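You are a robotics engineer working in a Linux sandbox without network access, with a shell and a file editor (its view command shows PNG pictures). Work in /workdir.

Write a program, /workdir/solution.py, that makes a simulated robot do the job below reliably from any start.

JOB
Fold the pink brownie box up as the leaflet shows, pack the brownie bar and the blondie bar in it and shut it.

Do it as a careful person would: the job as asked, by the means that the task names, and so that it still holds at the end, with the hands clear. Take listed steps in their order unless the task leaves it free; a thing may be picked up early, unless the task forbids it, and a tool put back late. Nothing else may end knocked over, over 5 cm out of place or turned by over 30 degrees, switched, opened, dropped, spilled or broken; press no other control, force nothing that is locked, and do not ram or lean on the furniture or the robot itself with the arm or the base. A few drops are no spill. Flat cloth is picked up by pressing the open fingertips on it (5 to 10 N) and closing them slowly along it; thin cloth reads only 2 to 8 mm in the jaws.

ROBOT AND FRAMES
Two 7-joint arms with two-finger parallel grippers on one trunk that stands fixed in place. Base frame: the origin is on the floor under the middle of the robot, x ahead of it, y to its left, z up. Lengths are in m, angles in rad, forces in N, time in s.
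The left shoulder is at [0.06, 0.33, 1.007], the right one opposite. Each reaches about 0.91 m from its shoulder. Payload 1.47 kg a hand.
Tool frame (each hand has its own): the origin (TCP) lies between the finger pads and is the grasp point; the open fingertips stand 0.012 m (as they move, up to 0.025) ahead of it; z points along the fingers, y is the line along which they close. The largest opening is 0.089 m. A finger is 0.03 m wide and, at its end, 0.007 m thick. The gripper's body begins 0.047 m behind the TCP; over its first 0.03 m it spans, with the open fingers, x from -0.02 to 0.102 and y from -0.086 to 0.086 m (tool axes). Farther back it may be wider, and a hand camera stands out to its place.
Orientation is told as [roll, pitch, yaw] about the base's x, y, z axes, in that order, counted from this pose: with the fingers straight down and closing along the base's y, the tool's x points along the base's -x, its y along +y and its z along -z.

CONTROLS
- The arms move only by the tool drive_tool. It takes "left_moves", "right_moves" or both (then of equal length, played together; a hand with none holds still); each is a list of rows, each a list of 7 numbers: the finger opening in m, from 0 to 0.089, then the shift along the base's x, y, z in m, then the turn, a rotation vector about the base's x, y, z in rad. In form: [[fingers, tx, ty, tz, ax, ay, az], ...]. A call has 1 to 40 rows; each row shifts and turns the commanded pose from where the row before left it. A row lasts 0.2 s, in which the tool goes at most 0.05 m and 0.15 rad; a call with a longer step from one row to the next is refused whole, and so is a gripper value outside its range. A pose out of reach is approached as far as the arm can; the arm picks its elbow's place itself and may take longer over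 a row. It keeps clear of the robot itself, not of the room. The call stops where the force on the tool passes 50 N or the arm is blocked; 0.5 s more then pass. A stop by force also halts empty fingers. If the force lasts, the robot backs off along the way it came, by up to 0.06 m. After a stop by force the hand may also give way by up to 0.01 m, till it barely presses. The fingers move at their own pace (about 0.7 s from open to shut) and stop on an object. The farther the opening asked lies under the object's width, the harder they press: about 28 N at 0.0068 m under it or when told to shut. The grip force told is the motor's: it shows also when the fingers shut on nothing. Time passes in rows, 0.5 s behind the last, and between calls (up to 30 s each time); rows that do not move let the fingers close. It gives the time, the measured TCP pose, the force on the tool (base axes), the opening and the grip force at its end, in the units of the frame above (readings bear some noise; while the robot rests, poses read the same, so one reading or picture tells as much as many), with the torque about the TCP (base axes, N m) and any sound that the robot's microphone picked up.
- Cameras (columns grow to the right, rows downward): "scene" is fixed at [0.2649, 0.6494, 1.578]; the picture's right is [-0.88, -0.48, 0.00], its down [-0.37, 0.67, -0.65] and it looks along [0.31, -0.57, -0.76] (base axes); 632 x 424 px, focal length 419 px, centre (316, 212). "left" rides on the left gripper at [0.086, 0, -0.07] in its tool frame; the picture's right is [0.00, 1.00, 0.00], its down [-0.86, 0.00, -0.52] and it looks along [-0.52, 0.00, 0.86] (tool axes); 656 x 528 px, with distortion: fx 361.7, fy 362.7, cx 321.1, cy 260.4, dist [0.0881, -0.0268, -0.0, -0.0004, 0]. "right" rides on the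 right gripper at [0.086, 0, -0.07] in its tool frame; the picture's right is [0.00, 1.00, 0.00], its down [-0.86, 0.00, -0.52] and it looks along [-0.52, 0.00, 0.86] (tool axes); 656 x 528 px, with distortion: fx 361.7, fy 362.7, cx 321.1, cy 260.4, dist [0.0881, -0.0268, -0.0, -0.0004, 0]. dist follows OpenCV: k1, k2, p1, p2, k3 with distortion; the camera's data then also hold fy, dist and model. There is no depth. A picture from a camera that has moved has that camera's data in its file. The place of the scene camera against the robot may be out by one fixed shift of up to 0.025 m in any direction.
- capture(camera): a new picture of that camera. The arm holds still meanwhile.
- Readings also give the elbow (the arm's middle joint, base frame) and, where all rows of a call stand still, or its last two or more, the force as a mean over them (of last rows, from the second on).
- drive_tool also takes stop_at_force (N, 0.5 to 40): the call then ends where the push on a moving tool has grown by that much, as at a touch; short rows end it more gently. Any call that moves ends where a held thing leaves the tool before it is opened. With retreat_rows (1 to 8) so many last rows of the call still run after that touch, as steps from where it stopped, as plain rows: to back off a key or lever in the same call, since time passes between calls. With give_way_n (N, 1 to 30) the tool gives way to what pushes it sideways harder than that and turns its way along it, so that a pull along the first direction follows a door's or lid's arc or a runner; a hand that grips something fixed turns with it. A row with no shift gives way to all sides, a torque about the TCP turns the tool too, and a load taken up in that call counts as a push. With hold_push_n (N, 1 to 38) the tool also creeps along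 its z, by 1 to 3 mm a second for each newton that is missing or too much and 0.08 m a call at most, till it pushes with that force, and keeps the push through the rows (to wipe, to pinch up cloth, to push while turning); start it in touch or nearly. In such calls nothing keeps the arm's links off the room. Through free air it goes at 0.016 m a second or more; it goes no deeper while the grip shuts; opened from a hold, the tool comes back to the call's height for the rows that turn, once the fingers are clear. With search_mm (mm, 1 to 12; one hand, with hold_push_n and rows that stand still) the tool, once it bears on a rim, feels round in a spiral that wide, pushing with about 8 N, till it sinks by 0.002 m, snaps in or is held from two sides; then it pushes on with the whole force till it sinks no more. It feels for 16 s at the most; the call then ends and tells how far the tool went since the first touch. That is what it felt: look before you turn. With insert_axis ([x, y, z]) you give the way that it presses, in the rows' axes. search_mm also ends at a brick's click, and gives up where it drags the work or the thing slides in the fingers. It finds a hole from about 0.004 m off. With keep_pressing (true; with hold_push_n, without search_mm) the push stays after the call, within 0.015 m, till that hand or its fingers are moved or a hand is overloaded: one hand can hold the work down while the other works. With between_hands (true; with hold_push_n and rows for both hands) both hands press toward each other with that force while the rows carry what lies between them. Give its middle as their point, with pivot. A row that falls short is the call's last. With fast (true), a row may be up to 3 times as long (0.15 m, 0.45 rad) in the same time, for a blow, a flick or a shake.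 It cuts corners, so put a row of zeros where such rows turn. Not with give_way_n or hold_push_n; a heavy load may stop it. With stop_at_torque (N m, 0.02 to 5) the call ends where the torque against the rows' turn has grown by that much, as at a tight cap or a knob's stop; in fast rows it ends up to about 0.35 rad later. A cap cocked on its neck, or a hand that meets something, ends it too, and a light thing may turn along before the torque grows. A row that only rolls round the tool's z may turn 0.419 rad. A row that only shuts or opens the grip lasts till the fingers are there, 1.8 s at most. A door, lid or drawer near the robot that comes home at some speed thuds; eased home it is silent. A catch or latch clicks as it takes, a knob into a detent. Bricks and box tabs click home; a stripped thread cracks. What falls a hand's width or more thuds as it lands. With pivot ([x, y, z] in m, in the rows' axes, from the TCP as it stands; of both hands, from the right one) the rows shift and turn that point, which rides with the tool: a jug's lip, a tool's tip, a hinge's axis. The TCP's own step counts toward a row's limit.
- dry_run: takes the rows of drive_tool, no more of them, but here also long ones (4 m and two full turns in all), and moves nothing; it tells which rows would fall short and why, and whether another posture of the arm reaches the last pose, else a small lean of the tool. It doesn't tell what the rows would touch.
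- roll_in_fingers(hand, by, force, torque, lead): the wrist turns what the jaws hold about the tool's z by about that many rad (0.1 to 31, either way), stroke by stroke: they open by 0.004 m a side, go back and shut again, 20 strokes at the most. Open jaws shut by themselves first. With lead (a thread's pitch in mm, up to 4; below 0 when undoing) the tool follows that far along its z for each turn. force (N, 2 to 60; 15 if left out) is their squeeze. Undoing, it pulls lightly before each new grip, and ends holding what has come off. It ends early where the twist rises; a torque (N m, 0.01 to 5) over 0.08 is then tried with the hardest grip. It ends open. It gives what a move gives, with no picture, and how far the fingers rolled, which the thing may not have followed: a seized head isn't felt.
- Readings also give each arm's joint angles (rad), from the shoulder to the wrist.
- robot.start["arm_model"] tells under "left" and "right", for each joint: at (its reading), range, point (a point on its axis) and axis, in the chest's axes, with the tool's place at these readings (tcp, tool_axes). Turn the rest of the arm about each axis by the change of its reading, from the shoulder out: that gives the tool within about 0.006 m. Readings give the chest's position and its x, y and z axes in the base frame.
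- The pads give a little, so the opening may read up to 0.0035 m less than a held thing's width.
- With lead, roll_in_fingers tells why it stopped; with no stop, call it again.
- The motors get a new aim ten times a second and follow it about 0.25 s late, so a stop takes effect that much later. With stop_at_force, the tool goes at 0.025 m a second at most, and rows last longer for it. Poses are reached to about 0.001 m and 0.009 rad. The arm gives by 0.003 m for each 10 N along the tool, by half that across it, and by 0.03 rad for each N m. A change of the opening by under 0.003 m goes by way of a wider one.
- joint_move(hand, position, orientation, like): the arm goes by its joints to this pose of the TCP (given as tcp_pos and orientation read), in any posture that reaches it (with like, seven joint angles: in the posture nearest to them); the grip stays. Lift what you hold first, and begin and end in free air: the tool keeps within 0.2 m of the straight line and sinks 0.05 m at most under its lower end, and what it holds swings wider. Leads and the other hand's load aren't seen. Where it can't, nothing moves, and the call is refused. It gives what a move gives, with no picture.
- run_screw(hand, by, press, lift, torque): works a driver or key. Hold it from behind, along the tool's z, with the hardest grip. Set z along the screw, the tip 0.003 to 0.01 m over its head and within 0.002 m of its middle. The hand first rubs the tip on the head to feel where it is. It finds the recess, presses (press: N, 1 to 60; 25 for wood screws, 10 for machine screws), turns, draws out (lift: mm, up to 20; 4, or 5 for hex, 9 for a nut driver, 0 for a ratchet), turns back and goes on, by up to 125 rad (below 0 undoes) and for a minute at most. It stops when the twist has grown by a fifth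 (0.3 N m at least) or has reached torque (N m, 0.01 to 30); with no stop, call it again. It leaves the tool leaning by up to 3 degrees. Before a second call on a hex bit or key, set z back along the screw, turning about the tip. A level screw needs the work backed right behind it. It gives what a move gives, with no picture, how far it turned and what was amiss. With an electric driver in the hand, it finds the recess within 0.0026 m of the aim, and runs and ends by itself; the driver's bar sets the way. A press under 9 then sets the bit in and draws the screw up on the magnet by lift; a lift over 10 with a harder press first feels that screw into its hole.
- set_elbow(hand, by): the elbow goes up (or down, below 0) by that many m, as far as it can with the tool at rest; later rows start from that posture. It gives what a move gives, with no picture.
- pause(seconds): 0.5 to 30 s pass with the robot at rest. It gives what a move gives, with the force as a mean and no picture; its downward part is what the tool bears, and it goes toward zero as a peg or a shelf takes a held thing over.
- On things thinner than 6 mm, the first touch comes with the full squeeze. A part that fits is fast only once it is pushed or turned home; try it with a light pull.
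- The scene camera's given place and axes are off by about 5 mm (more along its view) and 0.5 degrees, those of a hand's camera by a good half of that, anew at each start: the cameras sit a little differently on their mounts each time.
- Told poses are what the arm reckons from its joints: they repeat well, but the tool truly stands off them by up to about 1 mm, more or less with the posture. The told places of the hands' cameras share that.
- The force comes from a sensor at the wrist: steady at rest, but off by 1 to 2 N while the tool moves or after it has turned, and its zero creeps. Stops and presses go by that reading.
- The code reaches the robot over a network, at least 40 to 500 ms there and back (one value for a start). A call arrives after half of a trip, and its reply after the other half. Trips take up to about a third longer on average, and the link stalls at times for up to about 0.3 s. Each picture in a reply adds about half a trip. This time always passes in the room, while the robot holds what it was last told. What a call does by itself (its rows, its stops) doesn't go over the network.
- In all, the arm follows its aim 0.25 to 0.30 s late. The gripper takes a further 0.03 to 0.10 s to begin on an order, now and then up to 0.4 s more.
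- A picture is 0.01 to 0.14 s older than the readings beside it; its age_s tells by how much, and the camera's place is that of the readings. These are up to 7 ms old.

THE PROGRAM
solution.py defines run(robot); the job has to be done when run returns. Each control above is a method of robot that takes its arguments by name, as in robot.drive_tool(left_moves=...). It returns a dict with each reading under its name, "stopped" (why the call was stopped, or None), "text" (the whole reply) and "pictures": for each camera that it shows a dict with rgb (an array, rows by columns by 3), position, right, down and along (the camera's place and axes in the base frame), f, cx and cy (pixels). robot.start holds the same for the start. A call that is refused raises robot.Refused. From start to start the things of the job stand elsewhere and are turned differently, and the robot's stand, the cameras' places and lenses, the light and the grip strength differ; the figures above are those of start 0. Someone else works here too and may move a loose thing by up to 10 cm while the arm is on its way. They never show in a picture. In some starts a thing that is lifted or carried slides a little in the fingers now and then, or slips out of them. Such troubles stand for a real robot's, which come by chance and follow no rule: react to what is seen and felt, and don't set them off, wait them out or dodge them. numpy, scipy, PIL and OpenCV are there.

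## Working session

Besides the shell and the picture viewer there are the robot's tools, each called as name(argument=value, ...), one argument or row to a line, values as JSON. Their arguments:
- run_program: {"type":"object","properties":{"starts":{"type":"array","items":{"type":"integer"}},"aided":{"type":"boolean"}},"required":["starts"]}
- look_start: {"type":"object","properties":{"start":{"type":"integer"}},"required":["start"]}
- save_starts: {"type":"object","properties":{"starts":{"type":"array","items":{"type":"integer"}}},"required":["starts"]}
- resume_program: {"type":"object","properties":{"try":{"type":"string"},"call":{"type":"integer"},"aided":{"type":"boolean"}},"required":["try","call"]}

Start 0 reads:
t: 0.0
left_tcp_pos: [0.4237, 0.1866, 1.0656]
left_orientation: [0.002, 0.002, 0.002]
left_wrist_force: [0.0, 0.0, 0.0]
left_ft_torque: [0.0, 0.0, 0.0]
left_gripper_width: 0.0888
left_gripper_force: 0.1
left_joint angles: [0.675, -0.309, -0.253, 2.061, -0.079, 1.382, -2.693]
left_elbow: [0.037, 0.3661, 1.3023]
right_tcp_pos: [0.4255, -0.1807, 1.0518]
right_orientation: [0.0, -0.001, 0.002]
right_wrist_force: [0.0, 0.0, 0.0]
right_ft_torque: [0.0, 0.0, 0.0]
right_gripper_width: 0.0888
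right_gripper_force: 0.0
right_joint angles: [1.452, -0.485, -0.855, 2.077, -0.367, 1.408, -2.423]
right_elbow: [0.0868, -0.44, 1.2817]
chest position: [-0.0, -0.0001, 1.0071]
chest axes: [[1.0, -0.0002, 0.0], [0.0002, 1.0, 0.0], [0.0, 0.0, 1.0]]
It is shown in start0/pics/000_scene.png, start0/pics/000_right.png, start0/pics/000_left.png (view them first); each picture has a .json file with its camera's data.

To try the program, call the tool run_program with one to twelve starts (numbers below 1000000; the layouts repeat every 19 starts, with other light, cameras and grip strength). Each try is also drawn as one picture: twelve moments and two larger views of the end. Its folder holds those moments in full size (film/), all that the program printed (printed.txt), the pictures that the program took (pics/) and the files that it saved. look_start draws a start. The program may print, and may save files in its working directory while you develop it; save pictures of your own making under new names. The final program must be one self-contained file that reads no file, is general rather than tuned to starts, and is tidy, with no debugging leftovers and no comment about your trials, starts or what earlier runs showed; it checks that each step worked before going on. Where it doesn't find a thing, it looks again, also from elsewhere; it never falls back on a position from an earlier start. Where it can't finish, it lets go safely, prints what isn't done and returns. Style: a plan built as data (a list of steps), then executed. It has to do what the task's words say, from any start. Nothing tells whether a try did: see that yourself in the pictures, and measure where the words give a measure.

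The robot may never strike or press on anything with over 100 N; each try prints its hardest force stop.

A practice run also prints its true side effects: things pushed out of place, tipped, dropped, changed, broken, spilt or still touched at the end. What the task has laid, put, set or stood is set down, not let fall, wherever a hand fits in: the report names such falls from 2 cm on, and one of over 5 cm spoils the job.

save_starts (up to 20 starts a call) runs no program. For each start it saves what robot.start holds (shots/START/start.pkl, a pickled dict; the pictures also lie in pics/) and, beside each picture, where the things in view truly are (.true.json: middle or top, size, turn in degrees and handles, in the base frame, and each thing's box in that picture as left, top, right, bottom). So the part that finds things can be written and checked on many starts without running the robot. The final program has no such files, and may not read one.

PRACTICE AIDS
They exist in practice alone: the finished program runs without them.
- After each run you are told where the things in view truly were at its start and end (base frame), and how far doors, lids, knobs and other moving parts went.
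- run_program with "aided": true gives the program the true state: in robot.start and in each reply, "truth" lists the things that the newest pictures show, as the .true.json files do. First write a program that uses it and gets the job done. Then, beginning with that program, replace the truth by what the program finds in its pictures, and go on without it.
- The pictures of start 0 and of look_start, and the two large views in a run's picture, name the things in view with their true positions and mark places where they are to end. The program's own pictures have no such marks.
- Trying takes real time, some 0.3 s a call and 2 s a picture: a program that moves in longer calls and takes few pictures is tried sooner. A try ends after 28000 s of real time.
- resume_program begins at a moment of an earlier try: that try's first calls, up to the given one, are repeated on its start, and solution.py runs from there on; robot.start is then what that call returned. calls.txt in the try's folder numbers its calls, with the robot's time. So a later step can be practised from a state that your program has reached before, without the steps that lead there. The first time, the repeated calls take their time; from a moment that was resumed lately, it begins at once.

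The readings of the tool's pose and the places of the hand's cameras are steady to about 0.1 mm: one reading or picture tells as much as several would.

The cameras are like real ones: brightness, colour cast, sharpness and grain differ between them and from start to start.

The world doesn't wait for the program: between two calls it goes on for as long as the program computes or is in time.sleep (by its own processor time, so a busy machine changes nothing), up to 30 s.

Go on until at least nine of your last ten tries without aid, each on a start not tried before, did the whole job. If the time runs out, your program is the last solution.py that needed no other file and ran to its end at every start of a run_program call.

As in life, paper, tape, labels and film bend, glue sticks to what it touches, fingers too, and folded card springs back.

```bash
cd /workdir; ls -laR . | head -50; cat start0/pics/*.json; nproc; free -g
```

```text
.:
total 16
drwxr-xr-x  4 agent agent 4096 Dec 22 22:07 .
drwxr-xr-x 22 root  root  4096 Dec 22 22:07 ..
drwxr-xr-x  2 agent agent 4096 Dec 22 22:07 pics
drwxr-xr-x  3 agent agent 4096 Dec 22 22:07 start0

./pics:
total 8
drwxr-xr-x 2 agent agent 4096 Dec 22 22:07 .
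drwxr-xr-x 4 agent agent 4096 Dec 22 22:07 ..

./start0:
total 12
drwxr-xr-x 3 agent agent 4096 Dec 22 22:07 .
drwxr-xr-x 4 agent agent 4096 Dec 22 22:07 ..
drwxr-xr-x 2 agent agent 4096 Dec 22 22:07 pics

./start0/pics:
total 1240
drwxr-xr-x 2 agent agent   4096 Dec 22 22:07 .
drwxr-xr-x 3 agent agent   4096 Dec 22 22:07 ..
-rw-r--r-- 1 agent agent    271 Jan  1  1970 000_left.json
-rw-r--r-- 1 agent agent 388414 Jan  1  1970 000_left.png
-rw-r--r-- 1 agent agent    273 Jan  1  1970 000_right.json
-rw-r--r-- 1 agent agent 457998 Jan  1  1970 000_right.png
-rw-r--r-- 1 agent agent    196 Jan  1  1970 000_scene.json
-rw-r--r-- 1 agent agent 399495 Jan  1  1970 000_scene.png
{"position": [0.3365, 0.1864, 1.136], "right": [-0.0009, 1.0, 0.0011], "down": [0.8567, 0.0002, 0.5158], "along": [0.5158, 0.0014, -0.8567], "f": 361.7, "cx": 321.1, "cy": 260.4, "fy": 362.7, "dist": [0.0881, -0.0268, -0.0, -0.0004, 0], "model": "radial", "age_s": 0.087}{"position": [0.3386, -0.18, 1.1215], "right": [-0.0007, 1.0, -0.0006], "down": [0.8547, 0.0009, 0.5191], "along": [0.5191, -0.0002, -0.8547], "f": 361.7, "cx": 321.1, "cy": 260.4, "fy": 362.7, "dist": [0.0881, -0.0268, -0.0, -0.0004, 0], "model": "radial", "age_s": 0.107}{"position": [0.2649, 0.6494, 1.578], "right": [-0.8781, -0.4786, 0.0], "down": [-0.3657, 0.671, -0.645], "along": [0.3087, -0.5663, -0.7642], "f": 419.4, "cx": 316.0, "cy": 212.0, "age_s": 0.115}2
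               total        used        free      shared  buff/cache   available
Mem:               3           0           3           0           0           3
Swap:              0           0           0
```

View /workdir/start0/pics/000_scene.png

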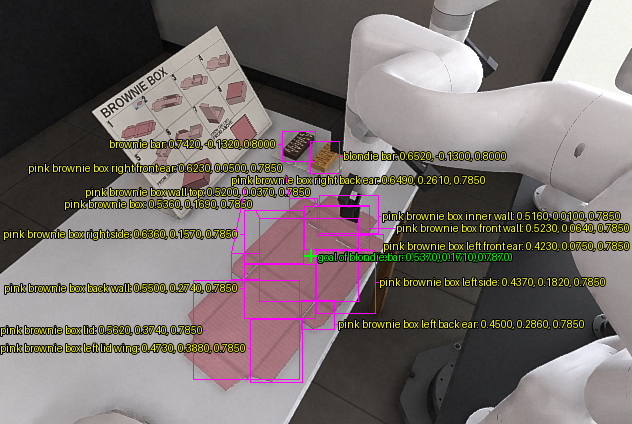

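View /workdir/start0/pics/000_right.png

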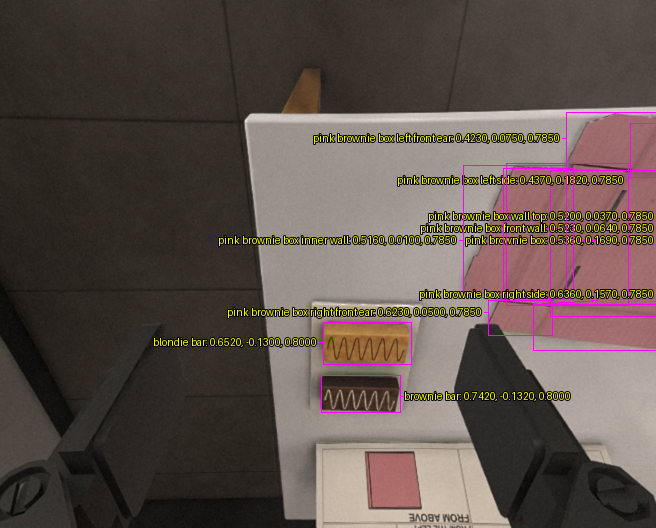

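View /workdir/start0/pics/000_left.png

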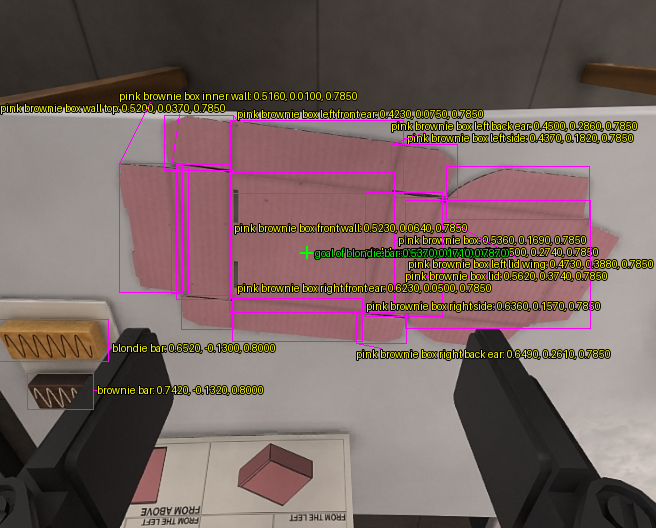

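save_starts(
  starts=[0,1,2,3,4,5,6,7,8,9,10,11,12,13,14,15,16,17,18],
)

```text
shots/0: start.pkl, pics/000_scene.true.json, pics/000_right.true.json, pics/000_left.true.json
shots/1: start.pkl, pics/000_scene.true.json, pics/000_right.true.json, pics/000_left.true.json
shots/2: start.pkl, pics/000_scene.true.json, pics/000_right.true.json, pics/000_left.true.json
shots/3: start.pkl, pics/000_scene.true.json, pics/000_right.true.json, pics/000_left.true.json
shots/4: start.pkl, pics/000_scene.true.json, pics/000_right.true.json, pics/000_left.true.json
shots/5: start.pkl, pics/000_scene.true.json, pics/000_right.true.json, pics/000_left.true.json
shots/6: start.pkl, pics/000_scene.true.json, pics/000_right.true.json, pics/000_left.true.json
shots/7: start.pkl, pics/000_scene.true.json, pics/000_right.true.json, pics/000_left.true.json
shots/8: start.pkl, pics/000_scene.true.json, pics/000_right.true.json, pics/000_left.true.json
shots/9: start.pkl, pics/000_scene.true.json, pics/000_right.true.json, pics/000_left.true.json
shots/10: start.pkl, pics/000_scene.true.json, pics/000_right.true.json, pics/000_left.true.json
shots/11: start.pkl, pics/000_scene.true.json, pics/000_right.true.json, pics/000_left.true.json
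shots/12: start.pkl, pics/000_scene.true.json, pics/000_right.true.json, pics/000_left.true.json
shots/13: start.pkl, pics/000_scene.true.json, pics/000_right.true.json, pics/000_left.true.json
shots/14: start.pkl, pics/000_scene.true.json, pics/000_right.true.json, pics/000_left.true.json
shots/15: start.pkl, pics/000_scene.true.json, pics/000_right.true.json, pics/000_left.true.json
shots/16: start.pkl, pics/000_scene.true.json, pics/000_right.true.json, pics/000_left.true.json
shots/17: start.pkl, pics/000_scene.true.json, pics/000_right.true.json, pics/000_left.true.json
shots/18: start.pkl, pics/000_scene.true.json, pics/000_right.true.json, pics/000_left.true.json
```

```bash
cd /workdir; ls -R shots/0; cat shots/0/pics/000_left.true.json; echo; python3 -c "
import pickle
d=pickle.load(open('shots/0/start.pkl','rb'))
for k,v in d.items():
    if k!='pictures': print(k,':',v)
print({k:{kk:(vv if kk!='rgb' else vv.shape) for kk,vv in v.items()} for k,v in d['pictures'].items()})
"; python3 -V; pip list 2>/dev/null
```

```text
shots/0:
pics
start.pkl

shots/0/pics:
000_left.json
000_left.png
000_left.true.json
000_right.json
000_right.png
000_right.true.json
000_scene.json
000_scene.png
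000_scene.true.json
{"time_s": 0.0, "things": [{"name": "pink brownie box", "centre": [0.536, 0.169, 0.785], "size": [0.153, 0.163, 0.003], "yaw": -7.0, "tilt": 0, "foot_top_z": [0.784, 0.787], "box": [229, 172, 394, 312]}, {"name": "brownie bar", "centre": [0.742, -0.132, 0.8], "size": [0.1, 0.046, 0.02], "yaw": 88.0, "tilt": 0, "foot_top_z": [0.79, 0.81], "box": [27, 373, 93, 409]}, {"name": "pink brownie box inside", "top": [0.537, 0.171, 0.787], "size": [0.126, 0.126], "yaw": -7.0}, {"name": "blondie bar", "centre": [0.652, -0.13, 0.8], "size": [0.1, 0.046, 0.02], "yaw": 88.0, "tilt": 0, "foot_top_z": [0.79, 0.81], "box": [-3, 319, 108, 361]}, {"name": "pink brownie box left side", "centre": [0.437, 0.182, 0.785], "moves": "turns", "axis": [0.12, 0.99, 0.0], "pivot": [0.461, 0.179, 0.785], "now": -0.0, "shut_open": [90.0, 0.0], "box": [230, 120, 403, 193]}, {"name": "pink brownie box left back ear", "centre": [0.45, 0.286, 0.785], "handles": [[0.462, 0.305, 0.785]], "moves": "turns", "axis": [0.99, -0.12, 0.0], "pivot": [0.446, 0.259, 0.785], "now": 0.0, "shut_open": [90.0, 0.0], "box": [391, 144, 457, 197]}, {"name": "pink brownie box left front ear", "centre": [0.423, 0.075, 0.785], "handles": [[0.43, 0.051, 0.785]], "moves": "turns", "axis": [-0.99, 0.12, 0.0], "pivot": [0.426, 0.104, 0.785], "now": -0.0, "shut_open": [90.0, 0.0], "box": [164, 115, 233, 170]}, {"name": "pink brownie box back wall", "centre": [0.55, 0.274, 0.785], "moves": "turns", "axis": [0.99, -0.12, 0.0], "pivot": [0.547, 0.25, 0.785], "now": -0.0, "shut_open": [90.0, 0.0], "box": [365, 192, 442, 316]}, {"name": "pink brownie box front wall", "centre": [0.523, 0.064, 0.785], "moves": "turns", "axis": [-0.99, 0.12, 0.0], "pivot": [0.526, 0.088, 0.785], "now": -0.0, "shut_open": [90.0, 0.0], "box":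 [176, 164, 230, 299]}, {"name": "pink brownie box wall top", "centre": [0.52, 0.037, 0.785], "moves": "turns", "axis": [-0.99, 0.12, 0.0], "pivot": [0.52, 0.041, 0.785], "now": -0.0, "shut_open": [90.0, 0.0], "box": [171, 167, 188, 293]}, {"name": "pink brownie box inner wall", "centre": [0.516, 0.01, 0.785], "handles": [[0.515, -0.005, 0.785]], "moves": "turns", "axis": [-0.99, 0.12, 0.0], "pivot": [0.519, 0.034, 0.785], "now": 0.0, "shut_open": [90.0, 0.0], "box": [119, 163, 182, 292]}, {"name": "pink brownie box left lid wing", "centre": [0.473, 0.388, 0.785], "handles": [[0.461, 0.401, 0.785]], "moves": "turns", "axis": [0.12, 0.99, 0.0], "pivot": [0.491, 0.383, 0.785], "now": 0.0, "shut_open": [90.0, 0.0], "box": [446, 166, 589, 219]}, {"name": "pink brownie box right side", "centre": [0.636, 0.157, 0.785], "moves": "turns", "axis": [-0.12, -0.99, 0.0], "pivot": [0.612, 0.16, 0.785], "now": -0.0, "shut_open": [90.0, 0.0], "box": [232, 298, 362, 341]}, {"name": "pink brownie box lid", "centre": [0.562, 0.374, 0.785], "moves": "turns", "axis": [0.99, -0.12, 0.0], "pivot": [0.553, 0.298, 0.785], "now": 0.0, "shut_open": [90.0, 0.0], "box": [405, 200, 590, 328]}, {"name": "pink brownie box right back ear", "centre": [0.649, 0.261, 0.785], "handles": [[0.648, 0.282, 0.785]], "moves": "turns", "axis": [0.99, -0.12, 0.0], "pivot": [0.647, 0.234, 0.785], "now": 0.0, "shut_open": [90.0, 0.0], "box": [356, 313, 406, 343]}, {"name": "pink brownie box right front ear", "centre": [0.623, 0.05, 0.785], "handles": [[0.616, 0.028, 0.785]], "moves": "turns", "axis": [-0.99, 0.12, 0.0], "pivot": [0.627, 0.079, 0.785], "now": -0.0, "shut_open": [90.0, 0.0], "box": [181, 295, 233, 329]}]}
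stopped : None
text : t: 0.0
left_tcp_pos: [0.4237, 0.1866, 1.0656]
left_orientation: [0.002, 0.002, 0.002]
left_wrist_force: [0.0, 0.0, 0.0]
left_ft_torque: [0.0, 0.0, 0.0]
left_gripper_width: 0.0888
left_gripper_force: 0.1
left_joint angles: [0.675, -0.309, -0.253, 2.061, -0.079, 1.382, -2.693]
left_elbow: [0.037, 0.3661, 1.3023]
right_tcp_pos: [0.4255, -0.1807, 1.0518]
right_orientation: [0.0, -0.001, 0.002]
right_wrist_force: [0.0, 0.0, 0.0]
right_ft_torque: [0.0, 0.0, 0.0]
right_gripper_width: 0.0888
right_gripper_force: 0.0
right_joint angles: [1.452, -0.485, -0.855, 2.077, -0.367, 1.408, -2.423]
right_elbow: [0.0868, -0.44, 1.2817]
chest position: [-0.0, -0.0001, 1.0071]
chest axes: [[1.0, -0.0002, 0.0], [0.0002, 1.0, 0.0], [0.0, 0.0, 1.0]]
t : 0.0
left_tcp_pos : [0.4237, 0.1866, 1.0656]
left_orientation : [0.002, 0.002, 0.002]
left_wrist_force : [0.0, 0.0, 0.0]
left_ft_torque : [0.0, 0.0, 0.0]
left_gripper_width : 0.0888
left_gripper_force : 0.1
left_joint angles : [0.675, -0.309, -0.253, 2.061, -0.079, 1.382, -2.693]
left_elbow : [0.037, 0.3661, 1.3023]
right_tcp_pos : [0.4255, -0.1807, 1.0518]
right_orientation : [0.0, -0.001, 0.002]
right_wrist_force : [0.0, 0.0, 0.0]
right_ft_torque : [0.0, 0.0, 0.0]
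right_gripper_width : 0.0888
right_gripper_force : 0.0
right_joint angles : [1.452, -0.485, -0.855, 2.077, -0.367, 1.408, -2.423]
right_elbow : [0.0868, -0.44, 1.2817]
chest position : [-0.0, -0.0001, 1.0071]
chest axes : [[1.0, -0.0002, 0.0], [0.0002, 1.0, 0.0], [0.0, 0.0, 1.0]]
arm_model : {'left': {'at': [0.67457, -0.3084, -0.25342, 2.06158, -0.07837, 1.38143, -2.69252], 'range': [[-3.05433, 3.05433], [-2.02458, 2.05949], [-3.05433, 3.05433], [-0.05236, 3.15905], [-3.05433, 3.05433], [-1.65806, 3.10669], [-3.05433, 3.05433]], 'point': [[0.06, 0.33, 0.0], [0.06, 0.33, 0.0], [-0.0095, 0.3856, 0.2792], [0.0366, 0.3656, 0.2946], [0.3556, 0.2191, 0.3054], [0.3556, 0.2191, 0.3054], [0.4239, 0.1864, 0.2083]], 'axis': [[0.0, 0.0, -1.0], [0.6246, 0.7809, 0.0], [0.2371, -0.1896, -0.9528], [0.4182, 0.9052, -0.0761], [-0.8851, 0.4249, 0.19], [0.4329, 0.9015, 0.0008], [0.0013, -0.0014, 1.0]], 'slides': [False, False, False, False, False, False, False], 'tcp': [0.4238, 0.1866, 0.0585], 'tool_axes': [[-1.0, -0.0013, 0.0013], [-0.0013, 1.0, 0.0014], [-0.0013, 0.0014, -1.0]]}, 'right': {'at': [1.45176, -0.48573, -0.85556, 2.07729, -0.36669, 1.40778, -2.42322], 'range': [[-3.05433, 3.05433], [-2.02458, 2.05949], [-3.05433, 3.05433], [-0.05236, 3.15905], [-3.05433, 3.05433], [-1.65806, 3.10669], [-3.05433, 3.05433]], 'point': [[0.06, -0.33, 0.0], [0.06, -0.33, 0.0], [0.0438, -0.4658, 0.2591], [0.0867, -0.4403, 0.2752], [0.3681, -0.2308, 0.2914], [0.3681, -0.2308, 0.2914], [0.4254, -0.1807, 0.1945]], 'axis': [[0.0, 0.0, 1.0], [-0.9929, 0.1187, 0.0], [-0.0554, -0.4636, 0.8843], [-0.572, 0.7407, 0.3524], [0.7425, 0.6501, -0.1612], [-0.6589, 0.7522, -0.0014], [0.0018, -0.0003, -1.0]], 'slides': [False, False, False, False, False, False, False], 'tcp': [0.4257, -0.1808, 0.0447], 'tool_axes':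 [[-1.0, -0.0011, -0.0018], [-0.0011, 1.0, -0.0003], [0.0018, -0.0003, -1.0]]}}
{'scene': {'position': array([0.2649, 0.6494, 1.578 ]), 'right': array([-0.8781, -0.4786,  0.    ]), 'down': array([-0.3657,  0.671 , -0.645 ]), 'along': array([ 0.3087, -0.5663, -0.7642]), 'f': 419.4, 'cx': 316.0, 'cy': 212.0, 'age_s': 0.115, 'rgb': (424, 632, 3)}, 'right': {'position': array([ 0.3386, -0.18  ,  1.1215]), 'right': array([-7.e-04,  1.e+00, -6.e-04]), 'down': array([0.8547, 0.0009, 0.5191]), 'along': array([ 5.191e-01, -2.000e-04, -8.547e-01]), 'f': 361.7, 'cx': 321.1, 'cy': 260.4, 'fy': 362.7, 'dist': array([ 0.0881, -0.0268, -0.    , -0.0004,  0.    ]), 'model': 'radial', 'age_s': 0.107, 'rgb': (528, 656, 3)}, 'left': {'position': array([0.3365, 0.1864, 1.136 ]), 'right': array([-9.0e-04,  1.0e+00,  1.1e-03]), 'down': array([8.567e-01, 2.000e-04, 5.158e-01]), 'along': array([ 0.5158,  0.0014, -0.8567]), 'f': 361.7, 'cx': 321.1, 'cy': 260.4, 'fy': 362.7, 'dist': array([ 0.0881, -0.0268, -0.    , -0.0004,  0.    ]), 'model': 'radial', 'age_s': 0.087, 'rgb': (528, 656, 3)}}
Python 3.13.15
```

```bash
cd /workdir; python3 -c "
import json,pickle,glob
for s in range(19):
    T={}
    for f in glob.glob(f'shots/{s}/pics/*.true.json'):
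        for t in json.load(open(f))['things']: T[t['name']]=t
    d=pickle.load(open(f'shots/{s}/start.pkl','rb'))
    b=T['pink brownie box']
    print(s,b['centre'],b['size'],b['yaw'],'|',[(T[k]['centre'],T[k]['size'],T[k]['yaw']) for k in ('brownie bar','blondie bar') if k in T], [k for k in T if 'pink' not in k and 'bar' not in k], d['left_tcp_pos'],d['right_tcp_pos'],d['chest position'])
print(T.keys())
"
python3 -c "
from PIL import Image
W=Image.new('RGB',(632*3,424*4))
for i in range(12):
    W.paste(Image.open(f'/workdir/shots/{i}/pics/000_scene.png'),((i%3)*632,(i//3)*424))
W.save('/workdir/m.png')
"; python3 -c "
import numpy,scipy,cv2;print(numpy.__version__,scipy.__version__,cv2.__version__)"; python3 -c "import matplotlib"; python3 -c "import mujoco"
```

```text
0 [0.536, 0.169, 0.785] [0.153, 0.163, 0.003] -7.0 | [([0.742, -0.132, 0.8], [0.1, 0.046, 0.02], 88.0), ([0.652, -0.13, 0.8], [0.1, 0.046, 0.02], 88.0)] [] [0.4237, 0.1866, 1.0656] [0.4255, -0.1807, 1.0518] [-0.0, -0.0001, 1.0071]
1 [0.504, 0.201, 0.785] [0.153, 0.163, 0.003] -23.0 | [([0.59, -0.158, 0.8], [0.1, 0.046, 0.02], 91.0), ([0.5, -0.159, 0.8], [0.1, 0.046, 0.02], 91.0)] ['serving slab'] [0.3914, 0.2469, 1.092] [0.4389, -0.1475, 1.0364] [-0.0001, 0.0001, 1.0067]
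2 [0.529, 0.132, 0.785] [0.153, 0.163, 0.003] -9.0 | [([0.595, -0.222, 0.8], [0.1, 0.046, 0.02], -74.0), ([0.681, -0.198, 0.8], [0.1, 0.046, 0.02], -74.0)] ['serving slab'] [0.422, 0.1901, 1.0619] [0.42, -0.1949, 1.0754] [0.0001, 0.0, 1.0069]
3 [0.606, 0.125, 0.785] [0.153, 0.163, 0.003] -25.0 | [([0.682, -0.148, 0.8], [0.1, 0.046, 0.02], 123.0), ([0.607, -0.197, 0.8], [0.1, 0.046, 0.02], 123.0)] ['serving slab'] [0.4317, 0.1677, 1.0663] [0.4262, -0.1794, 1.0733] [-0.0, 0.0001, 1.0069]
4 [0.489, 0.17, 0.785] [0.153, 0.163, 0.003] 35.0 | [([0.477, -0.096, 0.8], [0.1, 0.046, 0.02], -85.0), ([0.567, -0.088, 0.8], [0.1, 0.046, 0.02], -85.0)] ['serving slab'] [0.4259, 0.1803, 1.0431] [0.443, -0.1339, 1.0529] [-0.0001, 0.0002, 1.007]
5 [0.471, 0.205, 0.785] [0.153, 0.163, 0.003] 3.0 | [([0.664, -0.125, 0.8], [0.1, 0.046, 0.02], 72.0), ([0.579, -0.098, 0.8], [0.1, 0.046, 0.02], 72.0)] ['serving slab'] [0.3579, 0.1581, 1.1005] [0.4367, -0.1539, 1.0327] [-0.0002, 0.0002, 1.007]
6 [0.65, 0.122, 0.785] [0.153, 0.163, 0.003] 11.0 | [([0.602, -0.159, 0.8], [0.1, 0.046, 0.02], -93.0), ([0.692, -0.163, 0.8], [0.1, 0.046, 0.02], -93.0)] [] [0.4244, 0.1843, 1.0341] [0.4423, -0.6762, 0.9948] [0.0001, -0.0001, 1.0069]
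7 [0.491, 0.127, 0.785] [0.153, 0.163, 0.003] -8.0 | [([0.466, -0.186, 0.8], [0.1, 0.046, 0.02], 94.0), ([0.376, -0.192, 0.8], [0.1, 0.046, 0.02], 94.0)] ['serving slab'] [0.369, 0.1315, 1.0759] [0.4153, -0.2039, 1.0481] [-0.0001, 0.0, 1.007]
8 [0.483, 0.143, 0.785] [0.153, 0.163, 0.003] 6.0 | [([0.514, -0.141, 0.8], [0.1, 0.046, 0.02], -82.0), ([0.603, -0.129, 0.8], [0.1, 0.046, 0.02], -82.0)] ['serving slab'] [0.3431, 0.1888, 1.1248] [0.4405, -0.1424, 1.0636] [0.0001, 0.0, 1.0072]
9 [0.369, 0.223, 0.785] [0.153, 0.163, 0.003] 11.0 | [([0.354, -0.059, 0.8], [0.1, 0.046, 0.02], -77.0), ([0.442, -0.039, 0.8], [0.1, 0.046, 0.02], -77.0)] ['serving slab'] [0.4135, 0.356, 1.0501] [0.3843, -0.0765, 1.0942] [-0.0001, -0.0001, 1.007]
10 [0.577, 0.106, 0.785] [0.153, 0.163, 0.003] 26.0 | [([0.671, -0.231, 0.8], [0.1, 0.046, 0.02], 92.0), ([0.581, -0.234, 0.8], [0.1, 0.046, 0.02], 92.0)] [] [0.4409, 0.1407, 1.018] [0.3227, -0.6319, 1.1023] [-0.0002, -0.0002, 1.007]
11 [0.599, 0.259, 0.785] [0.153, 0.163, 0.003] -35.0 | [([0.722, -0.091, 0.8], [0.1, 0.046, 0.02], 114.0), ([0.64, -0.128, 0.8], [0.1, 0.046, 0.02], 114.0)] ['serving slab'] [0.4424, 0.2492, 1.0549] [0.4324, -0.165, 1.0682] [0.0001, 0.0001, 1.0069]
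12 [0.383, 0.038, 0.785] [0.153, 0.163, 0.003] -8.0 | [([0.515, -0.253, 0.8], [0.1, 0.046, 0.02], 84.0), ([0.425, -0.243, 0.8], [0.1, 0.046, 0.02], 84.0)] ['serving slab'] [0.4528, 0.0957, 1.0254] [0.4273, -0.3196, 1.0505] [0.0, 0.0, 1.0071]
13 [0.618, 0.133, 0.785] [0.153, 0.163, 0.003] -11.0 | [([0.768, -0.073, 0.8], [0.1, 0.046, 0.02], 156.0), ([0.73, -0.155, 0.8], [0.1, 0.046, 0.02], 156.0)] ['serving slab'] [0.3431, 0.1885, 1.1204] [0.4227, -0.1887, 1.0593] [-0.0, 0.0001, 1.0069]
14 [0.543, 0.181, 0.785] [0.153, 0.163, 0.003] 39.0 | [([0.497, -0.11, 0.8], [0.1, 0.046, 0.02], -81.0), ([0.586, -0.095, 0.8], [0.1, 0.046, 0.02], -81.0)] ['serving slab'] [0.338, 0.1982, 1.1156] [0.3659, -0.1392, 1.0938] [-0.0, 0.0, 1.007]
15 [0.448, 0.229, 0.785] [0.153, 0.163, 0.003] -36.0 | [([0.442, -0.091, 0.8], [0.1, 0.046, 0.02], -97.0), ([0.532, -0.102, 0.8], [0.1, 0.046, 0.02], -97.0)] ['serving slab'] [0.4171, 0.2011, 1.0777] [0.4422, -0.1376, 1.0273] [-0.0002, 0.0, 1.007]
16 [0.573, 0.157, 0.785] [0.153, 0.163, 0.003] -19.0 | [([0.472, -0.169, 0.8], [0.1, 0.046, 0.02], -88.0), ([0.562, -0.166, 0.8], [0.1, 0.046, 0.02], -88.0)] ['serving slab'] [0.3453, 0.1853, 1.1032] [0.372, -0.1217, 1.0897] [-0.0002, -0.0, 1.0071]
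17 [0.543, 0.204, 0.785] [0.153, 0.163, 0.003] -24.0 | [([0.728, -0.108, 0.8], [0.1, 0.046, 0.02], 84.0), ([0.638, -0.099, 0.8], [0.1, 0.046, 0.02], 84.0)] [] [0.3963, 0.2387, 1.0469] [0.3747, -0.5774, 1.0816] [-0.0, -0.0001, 1.0071]
18 [0.546, 0.149, 0.785] [0.153, 0.163, 0.003] -28.0 | [([0.582, -0.11, 0.8], [0.1, 0.046, 0.02], -81.0), ([0.671, -0.097, 0.8], [0.1, 0.046, 0.02], -81.0)] ['serving slab'] [0.4022, 0.2283, 1.0995] [0.3688, -0.1321, 1.1174] [-0.0001, -0.0, 1.0068]
dict_keys(['pink brownie box', 'brownie bar', 'pink brownie box inside', 'blondie bar', 'pink brownie box left side', 'pink brownie box left back ear', 'pink brownie box left front ear', 'pink brownie box back wall', 'pink brownie box front wall', 'pink brownie box inner wall', 'pink brownie box wall top', 'pink brownie box left lid wing', 'pink brownie box lid', 'pink brownie box right side', 'pink brownie box right front ear', 'serving slab'])
2.3.5 1.16.1 4.12.0Traceback (most recent call last):
  File "<string>", line 1, in <module>
    import matplotlib
ModuleNotFoundError: No module named 'matplotlib'
```

View /workdir/m.png

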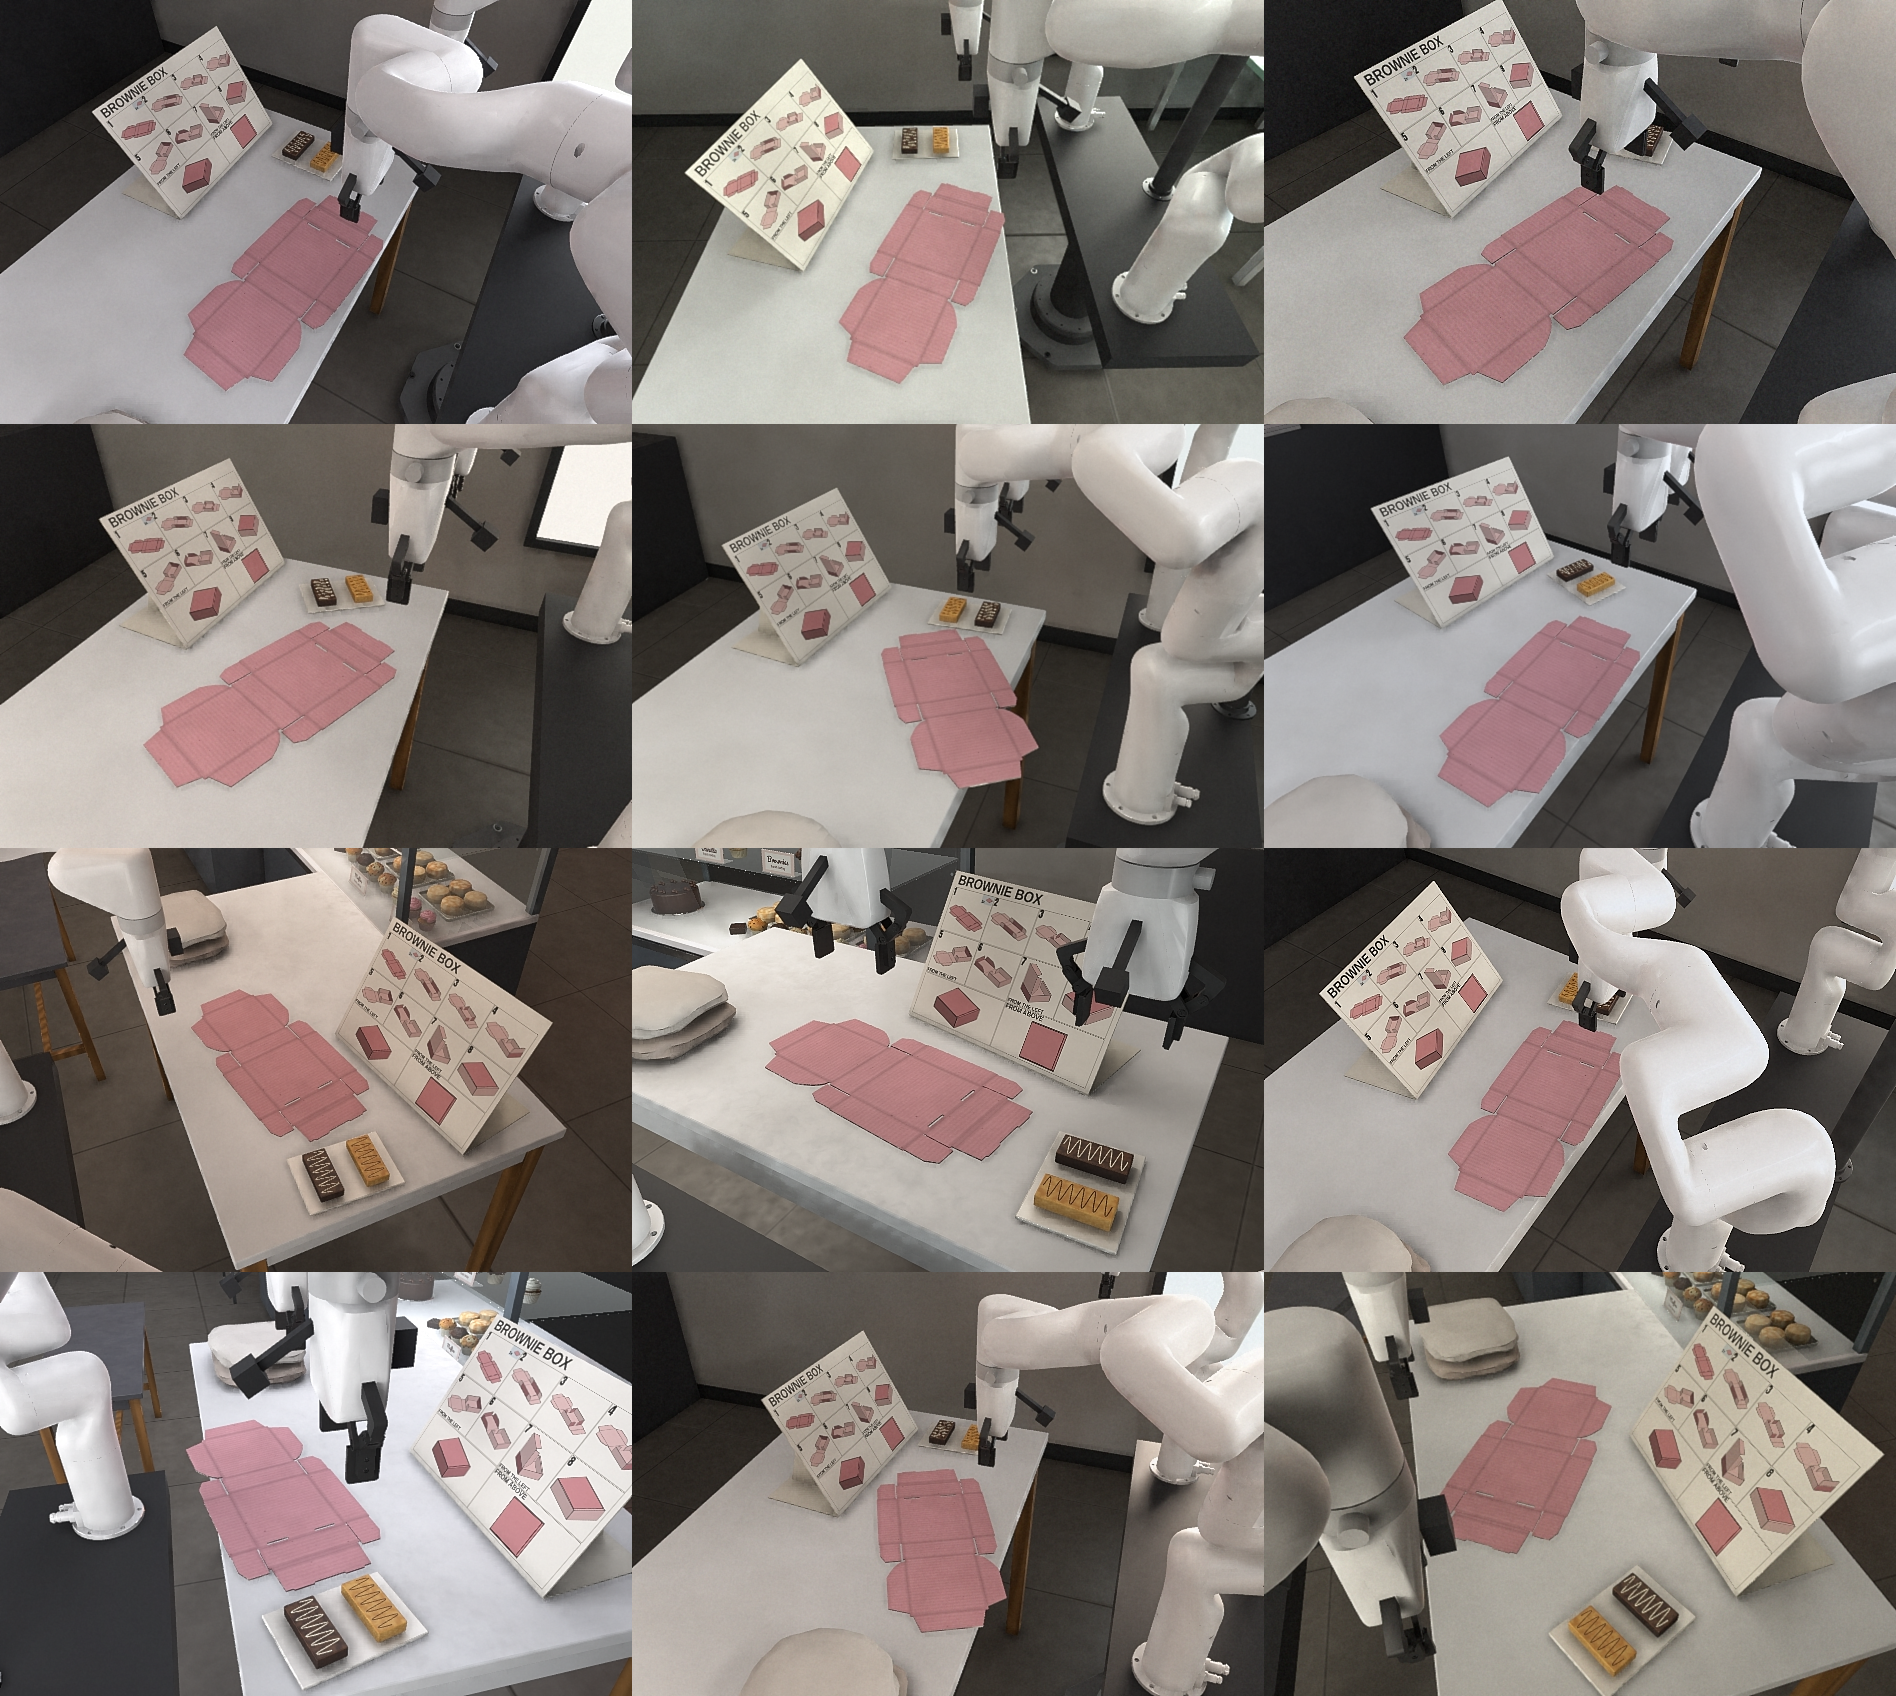

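```bash
cd /workdir; python3 -c "import mujoco; print(mujoco.__version__)"; python3 -c "
import pkgutil; print(sorted(m.name for m in pkgutil.iter_modules() if 'site-packages' in str(m.module_finder)))"; which gcc g++ cc; python3 -c "
import json,pickle,glob
for s in (5,):
    T={}
    for f in glob.glob(f'shots/{s}/pics/*.true.json'):
        for t in json.load(open(f))['things']: T[t['name']]=t
    for k,t in T.items(): t.pop('box',0); print(t)
names=set()
for f in glob.glob('shots/*/pics/*.true.json'):
    for t in json.load(open(f))['things']: names.add(t['name'])
print(names)
"
```

```text
3.10.0
['OpenGL', 'PIL', 'absl', 'etils', 'fsspec', 'glfw', 'importlib_resources', 'mujoco', 'numpy', 'scipy', 'typing_extensions', 'zipp']
{'name': 'pink brownie box', 'centre': [0.471, 0.205, 0.785], 'size': [0.153, 0.163, 0.003], 'yaw': 3.0, 'tilt': 0, 'foot_top_z': [0.784, 0.787]}
{'name': 'brownie bar', 'centre': [0.664, -0.125, 0.8], 'size': [0.1, 0.046, 0.02], 'yaw': 72.0, 'tilt': 0, 'foot_top_z': [0.79, 0.81]}
{'name': 'pink brownie box inside', 'top': [0.471, 0.207, 0.787], 'size': [0.126, 0.126], 'yaw': 3.0}
{'name': 'blondie bar', 'centre': [0.579, -0.098, 0.8], 'size': [0.1, 0.046, 0.02], 'yaw': 72.0, 'tilt': 0, 'foot_top_z': [0.79, 0.81]}
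{'name': 'serving slab', 'centre': [0.622, -0.112, 0.787], 'size': [0.13, 0.19, 0.006], 'yaw': 72.0, 'tilt': 0, 'foot_top_z': [0.784, 0.79]}
{'name': 'pink brownie box left side', 'centre': [0.371, 0.201, 0.785], 'moves': 'turns', 'axis': [-0.05, 1.0, 0.0], 'pivot': [0.395, 0.202, 0.785], 'now': 0.0, 'shut_open': [90.0, 0.0]}
{'name': 'pink brownie box inner wall', 'centre': [0.479, 0.045, 0.785], 'handles': [[0.479, 0.03, 0.785]], 'moves': 'turns', 'axis': [-1.0, -0.05, 0.0], 'pivot': [0.478, 0.069, 0.785], 'now': 0.0, 'shut_open': [90.0, 0.0]}
{'name': 'pink brownie box left front ear', 'centre': [0.376, 0.093, 0.785], 'handles': [[0.387, 0.071, 0.785]], 'moves': 'turns', 'axis': [-1.0, -0.05, 0.0], 'pivot': [0.374, 0.123, 0.785], 'now': -0.0, 'shut_open': [90.0, 0.0]}
{'name': 'pink brownie box wall top', 'centre': [0.478, 0.072, 0.785], 'moves': 'turns', 'axis': [-1.0, -0.05, 0.0], 'pivot': [0.477, 0.076, 0.785], 'now': -0.0, 'shut_open': [90.0, 0.0]}
{'name': 'pink brownie box front wall', 'centre': [0.476, 0.1, 0.785], 'moves': 'turns', 'axis': [-1.0, -0.05, 0.0], 'pivot': [0.475, 0.124, 0.785], 'now': -0.0, 'shut_open': [90.0, 0.0]}
{'name': 'pink brownie box left back ear', 'centre': [0.366, 0.306, 0.785], 'handles': [[0.375, 0.327, 0.785]], 'moves': 'turns', 'axis': [1.0, 0.05, 0.0], 'pivot': [0.367, 0.279, 0.785], 'now': 0.0, 'shut_open': [90.0, 0.0]}
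{'name': 'pink brownie box back wall', 'centre': [0.467, 0.311, 0.785], 'moves': 'turns', 'axis': [1.0, 0.05, 0.0], 'pivot': [0.468, 0.287, 0.785], 'now': -0.0, 'shut_open': [90.0, 0.0]}
{'name': 'pink brownie box right front ear', 'centre': [0.577, 0.103, 0.785], 'handles': [[0.574, 0.08, 0.785]], 'moves': 'turns', 'axis': [-1.0, -0.05, 0.0], 'pivot': [0.576, 0.132, 0.785], 'now': -0.0, 'shut_open': [90.0, 0.0]}
{'name': 'pink brownie box right side', 'centre': [0.572, 0.21, 0.785], 'moves': 'turns', 'axis': [0.05, -1.0, 0.0], 'pivot': [0.548, 0.209, 0.785], 'now': -0.0, 'shut_open': [90.0, 0.0]}
{'name': 'pink brownie box left lid wing', 'centre': [0.372, 0.41, 0.785], 'handles': [[0.358, 0.421, 0.785]], 'moves': 'turns', 'axis': [-0.05, 1.0, 0.0], 'pivot': [0.39, 0.408, 0.785], 'now': 0.0, 'shut_open': [90.0, 0.0]}
{'name': 'pink brownie box right back ear', 'centre': [0.567, 0.315, 0.785], 'handles': [[0.562, 0.335, 0.785]], 'moves': 'turns', 'axis': [1.0, 0.05, 0.0], 'pivot': [0.569, 0.288, 0.785], 'now': 0.0, 'shut_open': [90.0, 0.0]}
{'pink brownie box right side', 'blondie bar', 'pink brownie box right front ear', 'pink brownie box inside', 'pink brownie box right back ear', 'brownie bar', 'pink brownie box left front ear', 'pink brownie box wall top', 'pink brownie box lid', 'pink brownie box', 'pink brownie box left back ear', 'pink brownie box left lid wing', 'pink brownie box back wall', 'serving slab', 'pink brownie box lid flap', 'pink brownie box front wall', 'pink brownie box right lid wing', 'pink brownie box left side', 'pink brownie box inner wall'}which: no gcc in (/usr/local/sbin:/usr/local/bin:/usr/sbin:/usr/bin:/sbin:/bin)
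which: no g++ in (/usr/local/sbin:/usr/local/bin:/usr/sbin:/usr/bin:/sbin:/bin)
which: no cc in (/usr/local/sbin:/usr/local/bin:/usr/sbin:/usr/bin:/sbin:/bin)
```

```bash
cd /workdir; python3 -c "
from PIL import Image
a=Image.open('shots/7/pics/000_scene.png'); a=a.resize((632*2,424*2),Image.LANCZOS); a.save('m.png')
"
```

```text
(no output)
```

View /workdir/m.png

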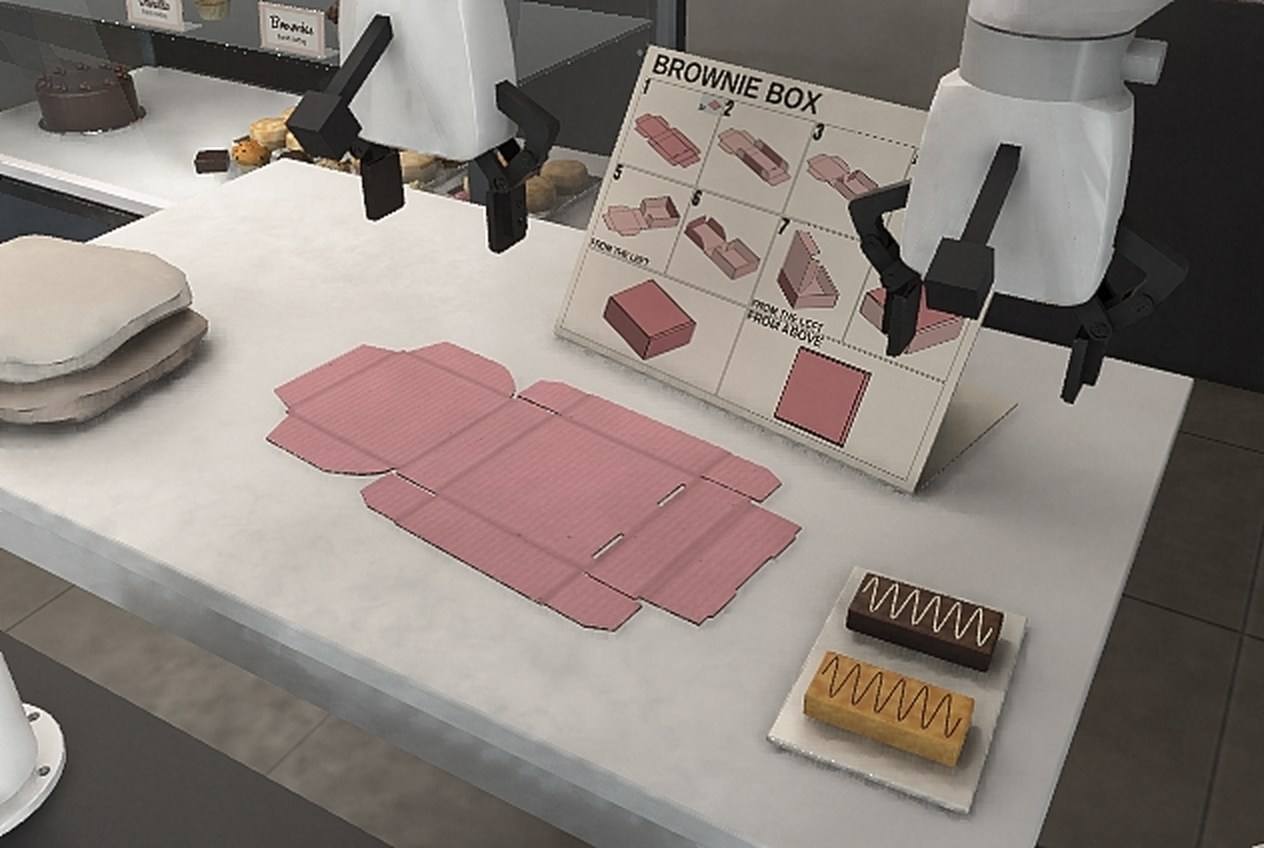

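```bash
cd /workdir; mkdir -p dev; cat > dev/cam.py <<'E'
import numpy as np, cv2, json, pickle
def K(p): return np.array([[p['f'],0,p['cx']],[0,p.get('fy',p['f']),p['cy']],[0,0,1.]])
def D(p): return np.array(p.get('dist',np.zeros(5)),float)
def Rm(p): return np.array([p['right'],p['down'],p['along']],float)
def proj(p,X):
    X=np.atleast_2d(np.array(X,float)); c=(X-np.array(p['position']))@Rm(p).T
    return cv2.projectPoints(c.reshape(-1,1,3),np.zeros(3),np.zeros(3),K(p),D(p))[0].reshape(-1,2)
def ray(p,uv):
    n=cv2.undistortPoints(np.array(uv,float).reshape(-1,1,2),K(p),D(p)).reshape(-1,2)
    return np.c_[n,np.ones(len(n))]@Rm(p)
def hit(p,uv,z):
    r=ray(p,uv); o=np.array(p['position']); return o+r*((z-o[2])/r[:,2])[:,None]
def load(png):
    p=json.load(open(png[:-4]+'.json')); p['rgb']=cv2.imread(png)[:,:,::-1].copy(); return p
E
cd dev; python3 -c "
from cam import *
p=load('../shots/7/pics/000_scene.png')
print(p['position'])
print(hit(p,[[278,166],[456,245],[508,202],[596,189],[521,415],[0,243]],0.784))
"
```

```text
[-0.1582, -0.306, 1.3765]
[[ 0.72771519  0.30518216  0.784     ]
 [ 0.64917047 -0.10918156  0.784     ]
 [ 0.83050857 -0.14897     0.784     ]
 [ 0.96559621 -0.28539622  0.784     ]
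 [ 0.35753944 -0.29112292  0.784     ]
 [ 0.26078232  0.56524792  0.784     ]]
```

```bash
cd /workdir; cat > dev/base0.py <<'E'
import numpy as np
from scipy.spatial.transform import Rotation as Rot
R0=np.diag([-1.,1.,-1.])
class Arms:
    def __init__(s,robot):
        s.r=robot; s.last=robot.start
        s.p={h:np.array(robot.start[h+'_tcp_pos']) for h in('left','right')}
        s.R={h:Rot.from_euler('xyz',robot.start[h+'_orientation']) for h in('left','right')}
        s.g={h:min(0.089,robot.start[h+'_gripper_width']) for h in('left','right')}
    def go(s,h,p=None,rpy=None,g=None,step=0.04,**kw):
        p=s.p[h] if p is None else np.array(p,float)
        R=s.R[h] if rpy is None else (rpy if isinstance(rpy,Rot) else Rot.from_euler('xyz',rpy))
        g=s.g[h] if g is None else g
        d=p-s.p[h]; w=(R*s.R[h].inv()).as_rotvec()
        n=max(1,int(np.ceil(max(np.linalg.norm(d)/step,np.linalg.norm(w)/0.14))))
        rows=[[g,*(d/n),*(w/n)]]*n
        rows=[[float(x) for x in r] for r in rows]
        for i in range(0,n,40):
            s.last=s.r.drive_tool(**{h+'_moves':rows[i:i+40]},**kw)
            if s.last['stopped']: break
        s.p[h]=np.array(s.last[h+'_tcp_pos']); s.R[h]=Rot.from_euler('xyz',s.last[h+'_orientation']); s.g[h]=g
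        print(h,'want',np.round(p,4),'got',s.p[h],s.last[h+'_orientation'],'F',s.last[h+'_wrist_force'],s.last['stopped'],s.last['t'])
        if not s.last['stopped'] and np.linalg.norm(s.p[h]-p)<0.003: s.p[h]=p; s.R[h]=R
        return s.last
E
cat dev/base0.py > solution.py; cat >> solution.py <<'E'
def run(robot):
    A=Arms(robot)
    r=A.go('left',[0.50,0.16,1.03],[0,-0.45,-0.19])
    print(r['text']); print(r.keys(), r['pictures'].keys())
    robot.capture(camera='left')
    A.go('left',[0.62,0.22,1.02],[0,-0.55,-0.19]); robot.capture(camera='left')
    A.go('right',[0.35,-0.35,1.05])
    A.go('left',[0.585,0.02,1.02],[0,-0.55,-0.19]); robot.capture(camera='left')
    # blank from above
    for y in (0.0,0.13,0.26,0.38):
        A.go('left',[0.54+0.14*(y-0.127),y,0.93],[0,0.54,-0.14]); robot.capture(camera='left')
    A.go('left',[0.55,0.2,1.08],[0,0.54,-0.14]); robot.capture(camera='left')
    # the other gripper
    A.go('left',[0.40,0.12,1.10],[0,-0.0,-1.5708])
    A.go('left',[0.40,0.12,1.08],Rot.from_euler('z',-1.5708)*Rot.from_euler('y',-1.03))
    A.go('right',[0.40,-0.10,1.0],[0,0,0])
    robot.capture(camera='left')
    A.go('right',g=0.0); robot.capture(camera='left')
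    A.go('right',rpy=[0,0,1.5708]); robot.capture(camera='left')
    for g in (0.02,0.045,0.07,0.089):
        A.go('right',g=g); robot.capture(camera='left')
    robot.capture(camera='scene')
E
```

```text
(no output)
```

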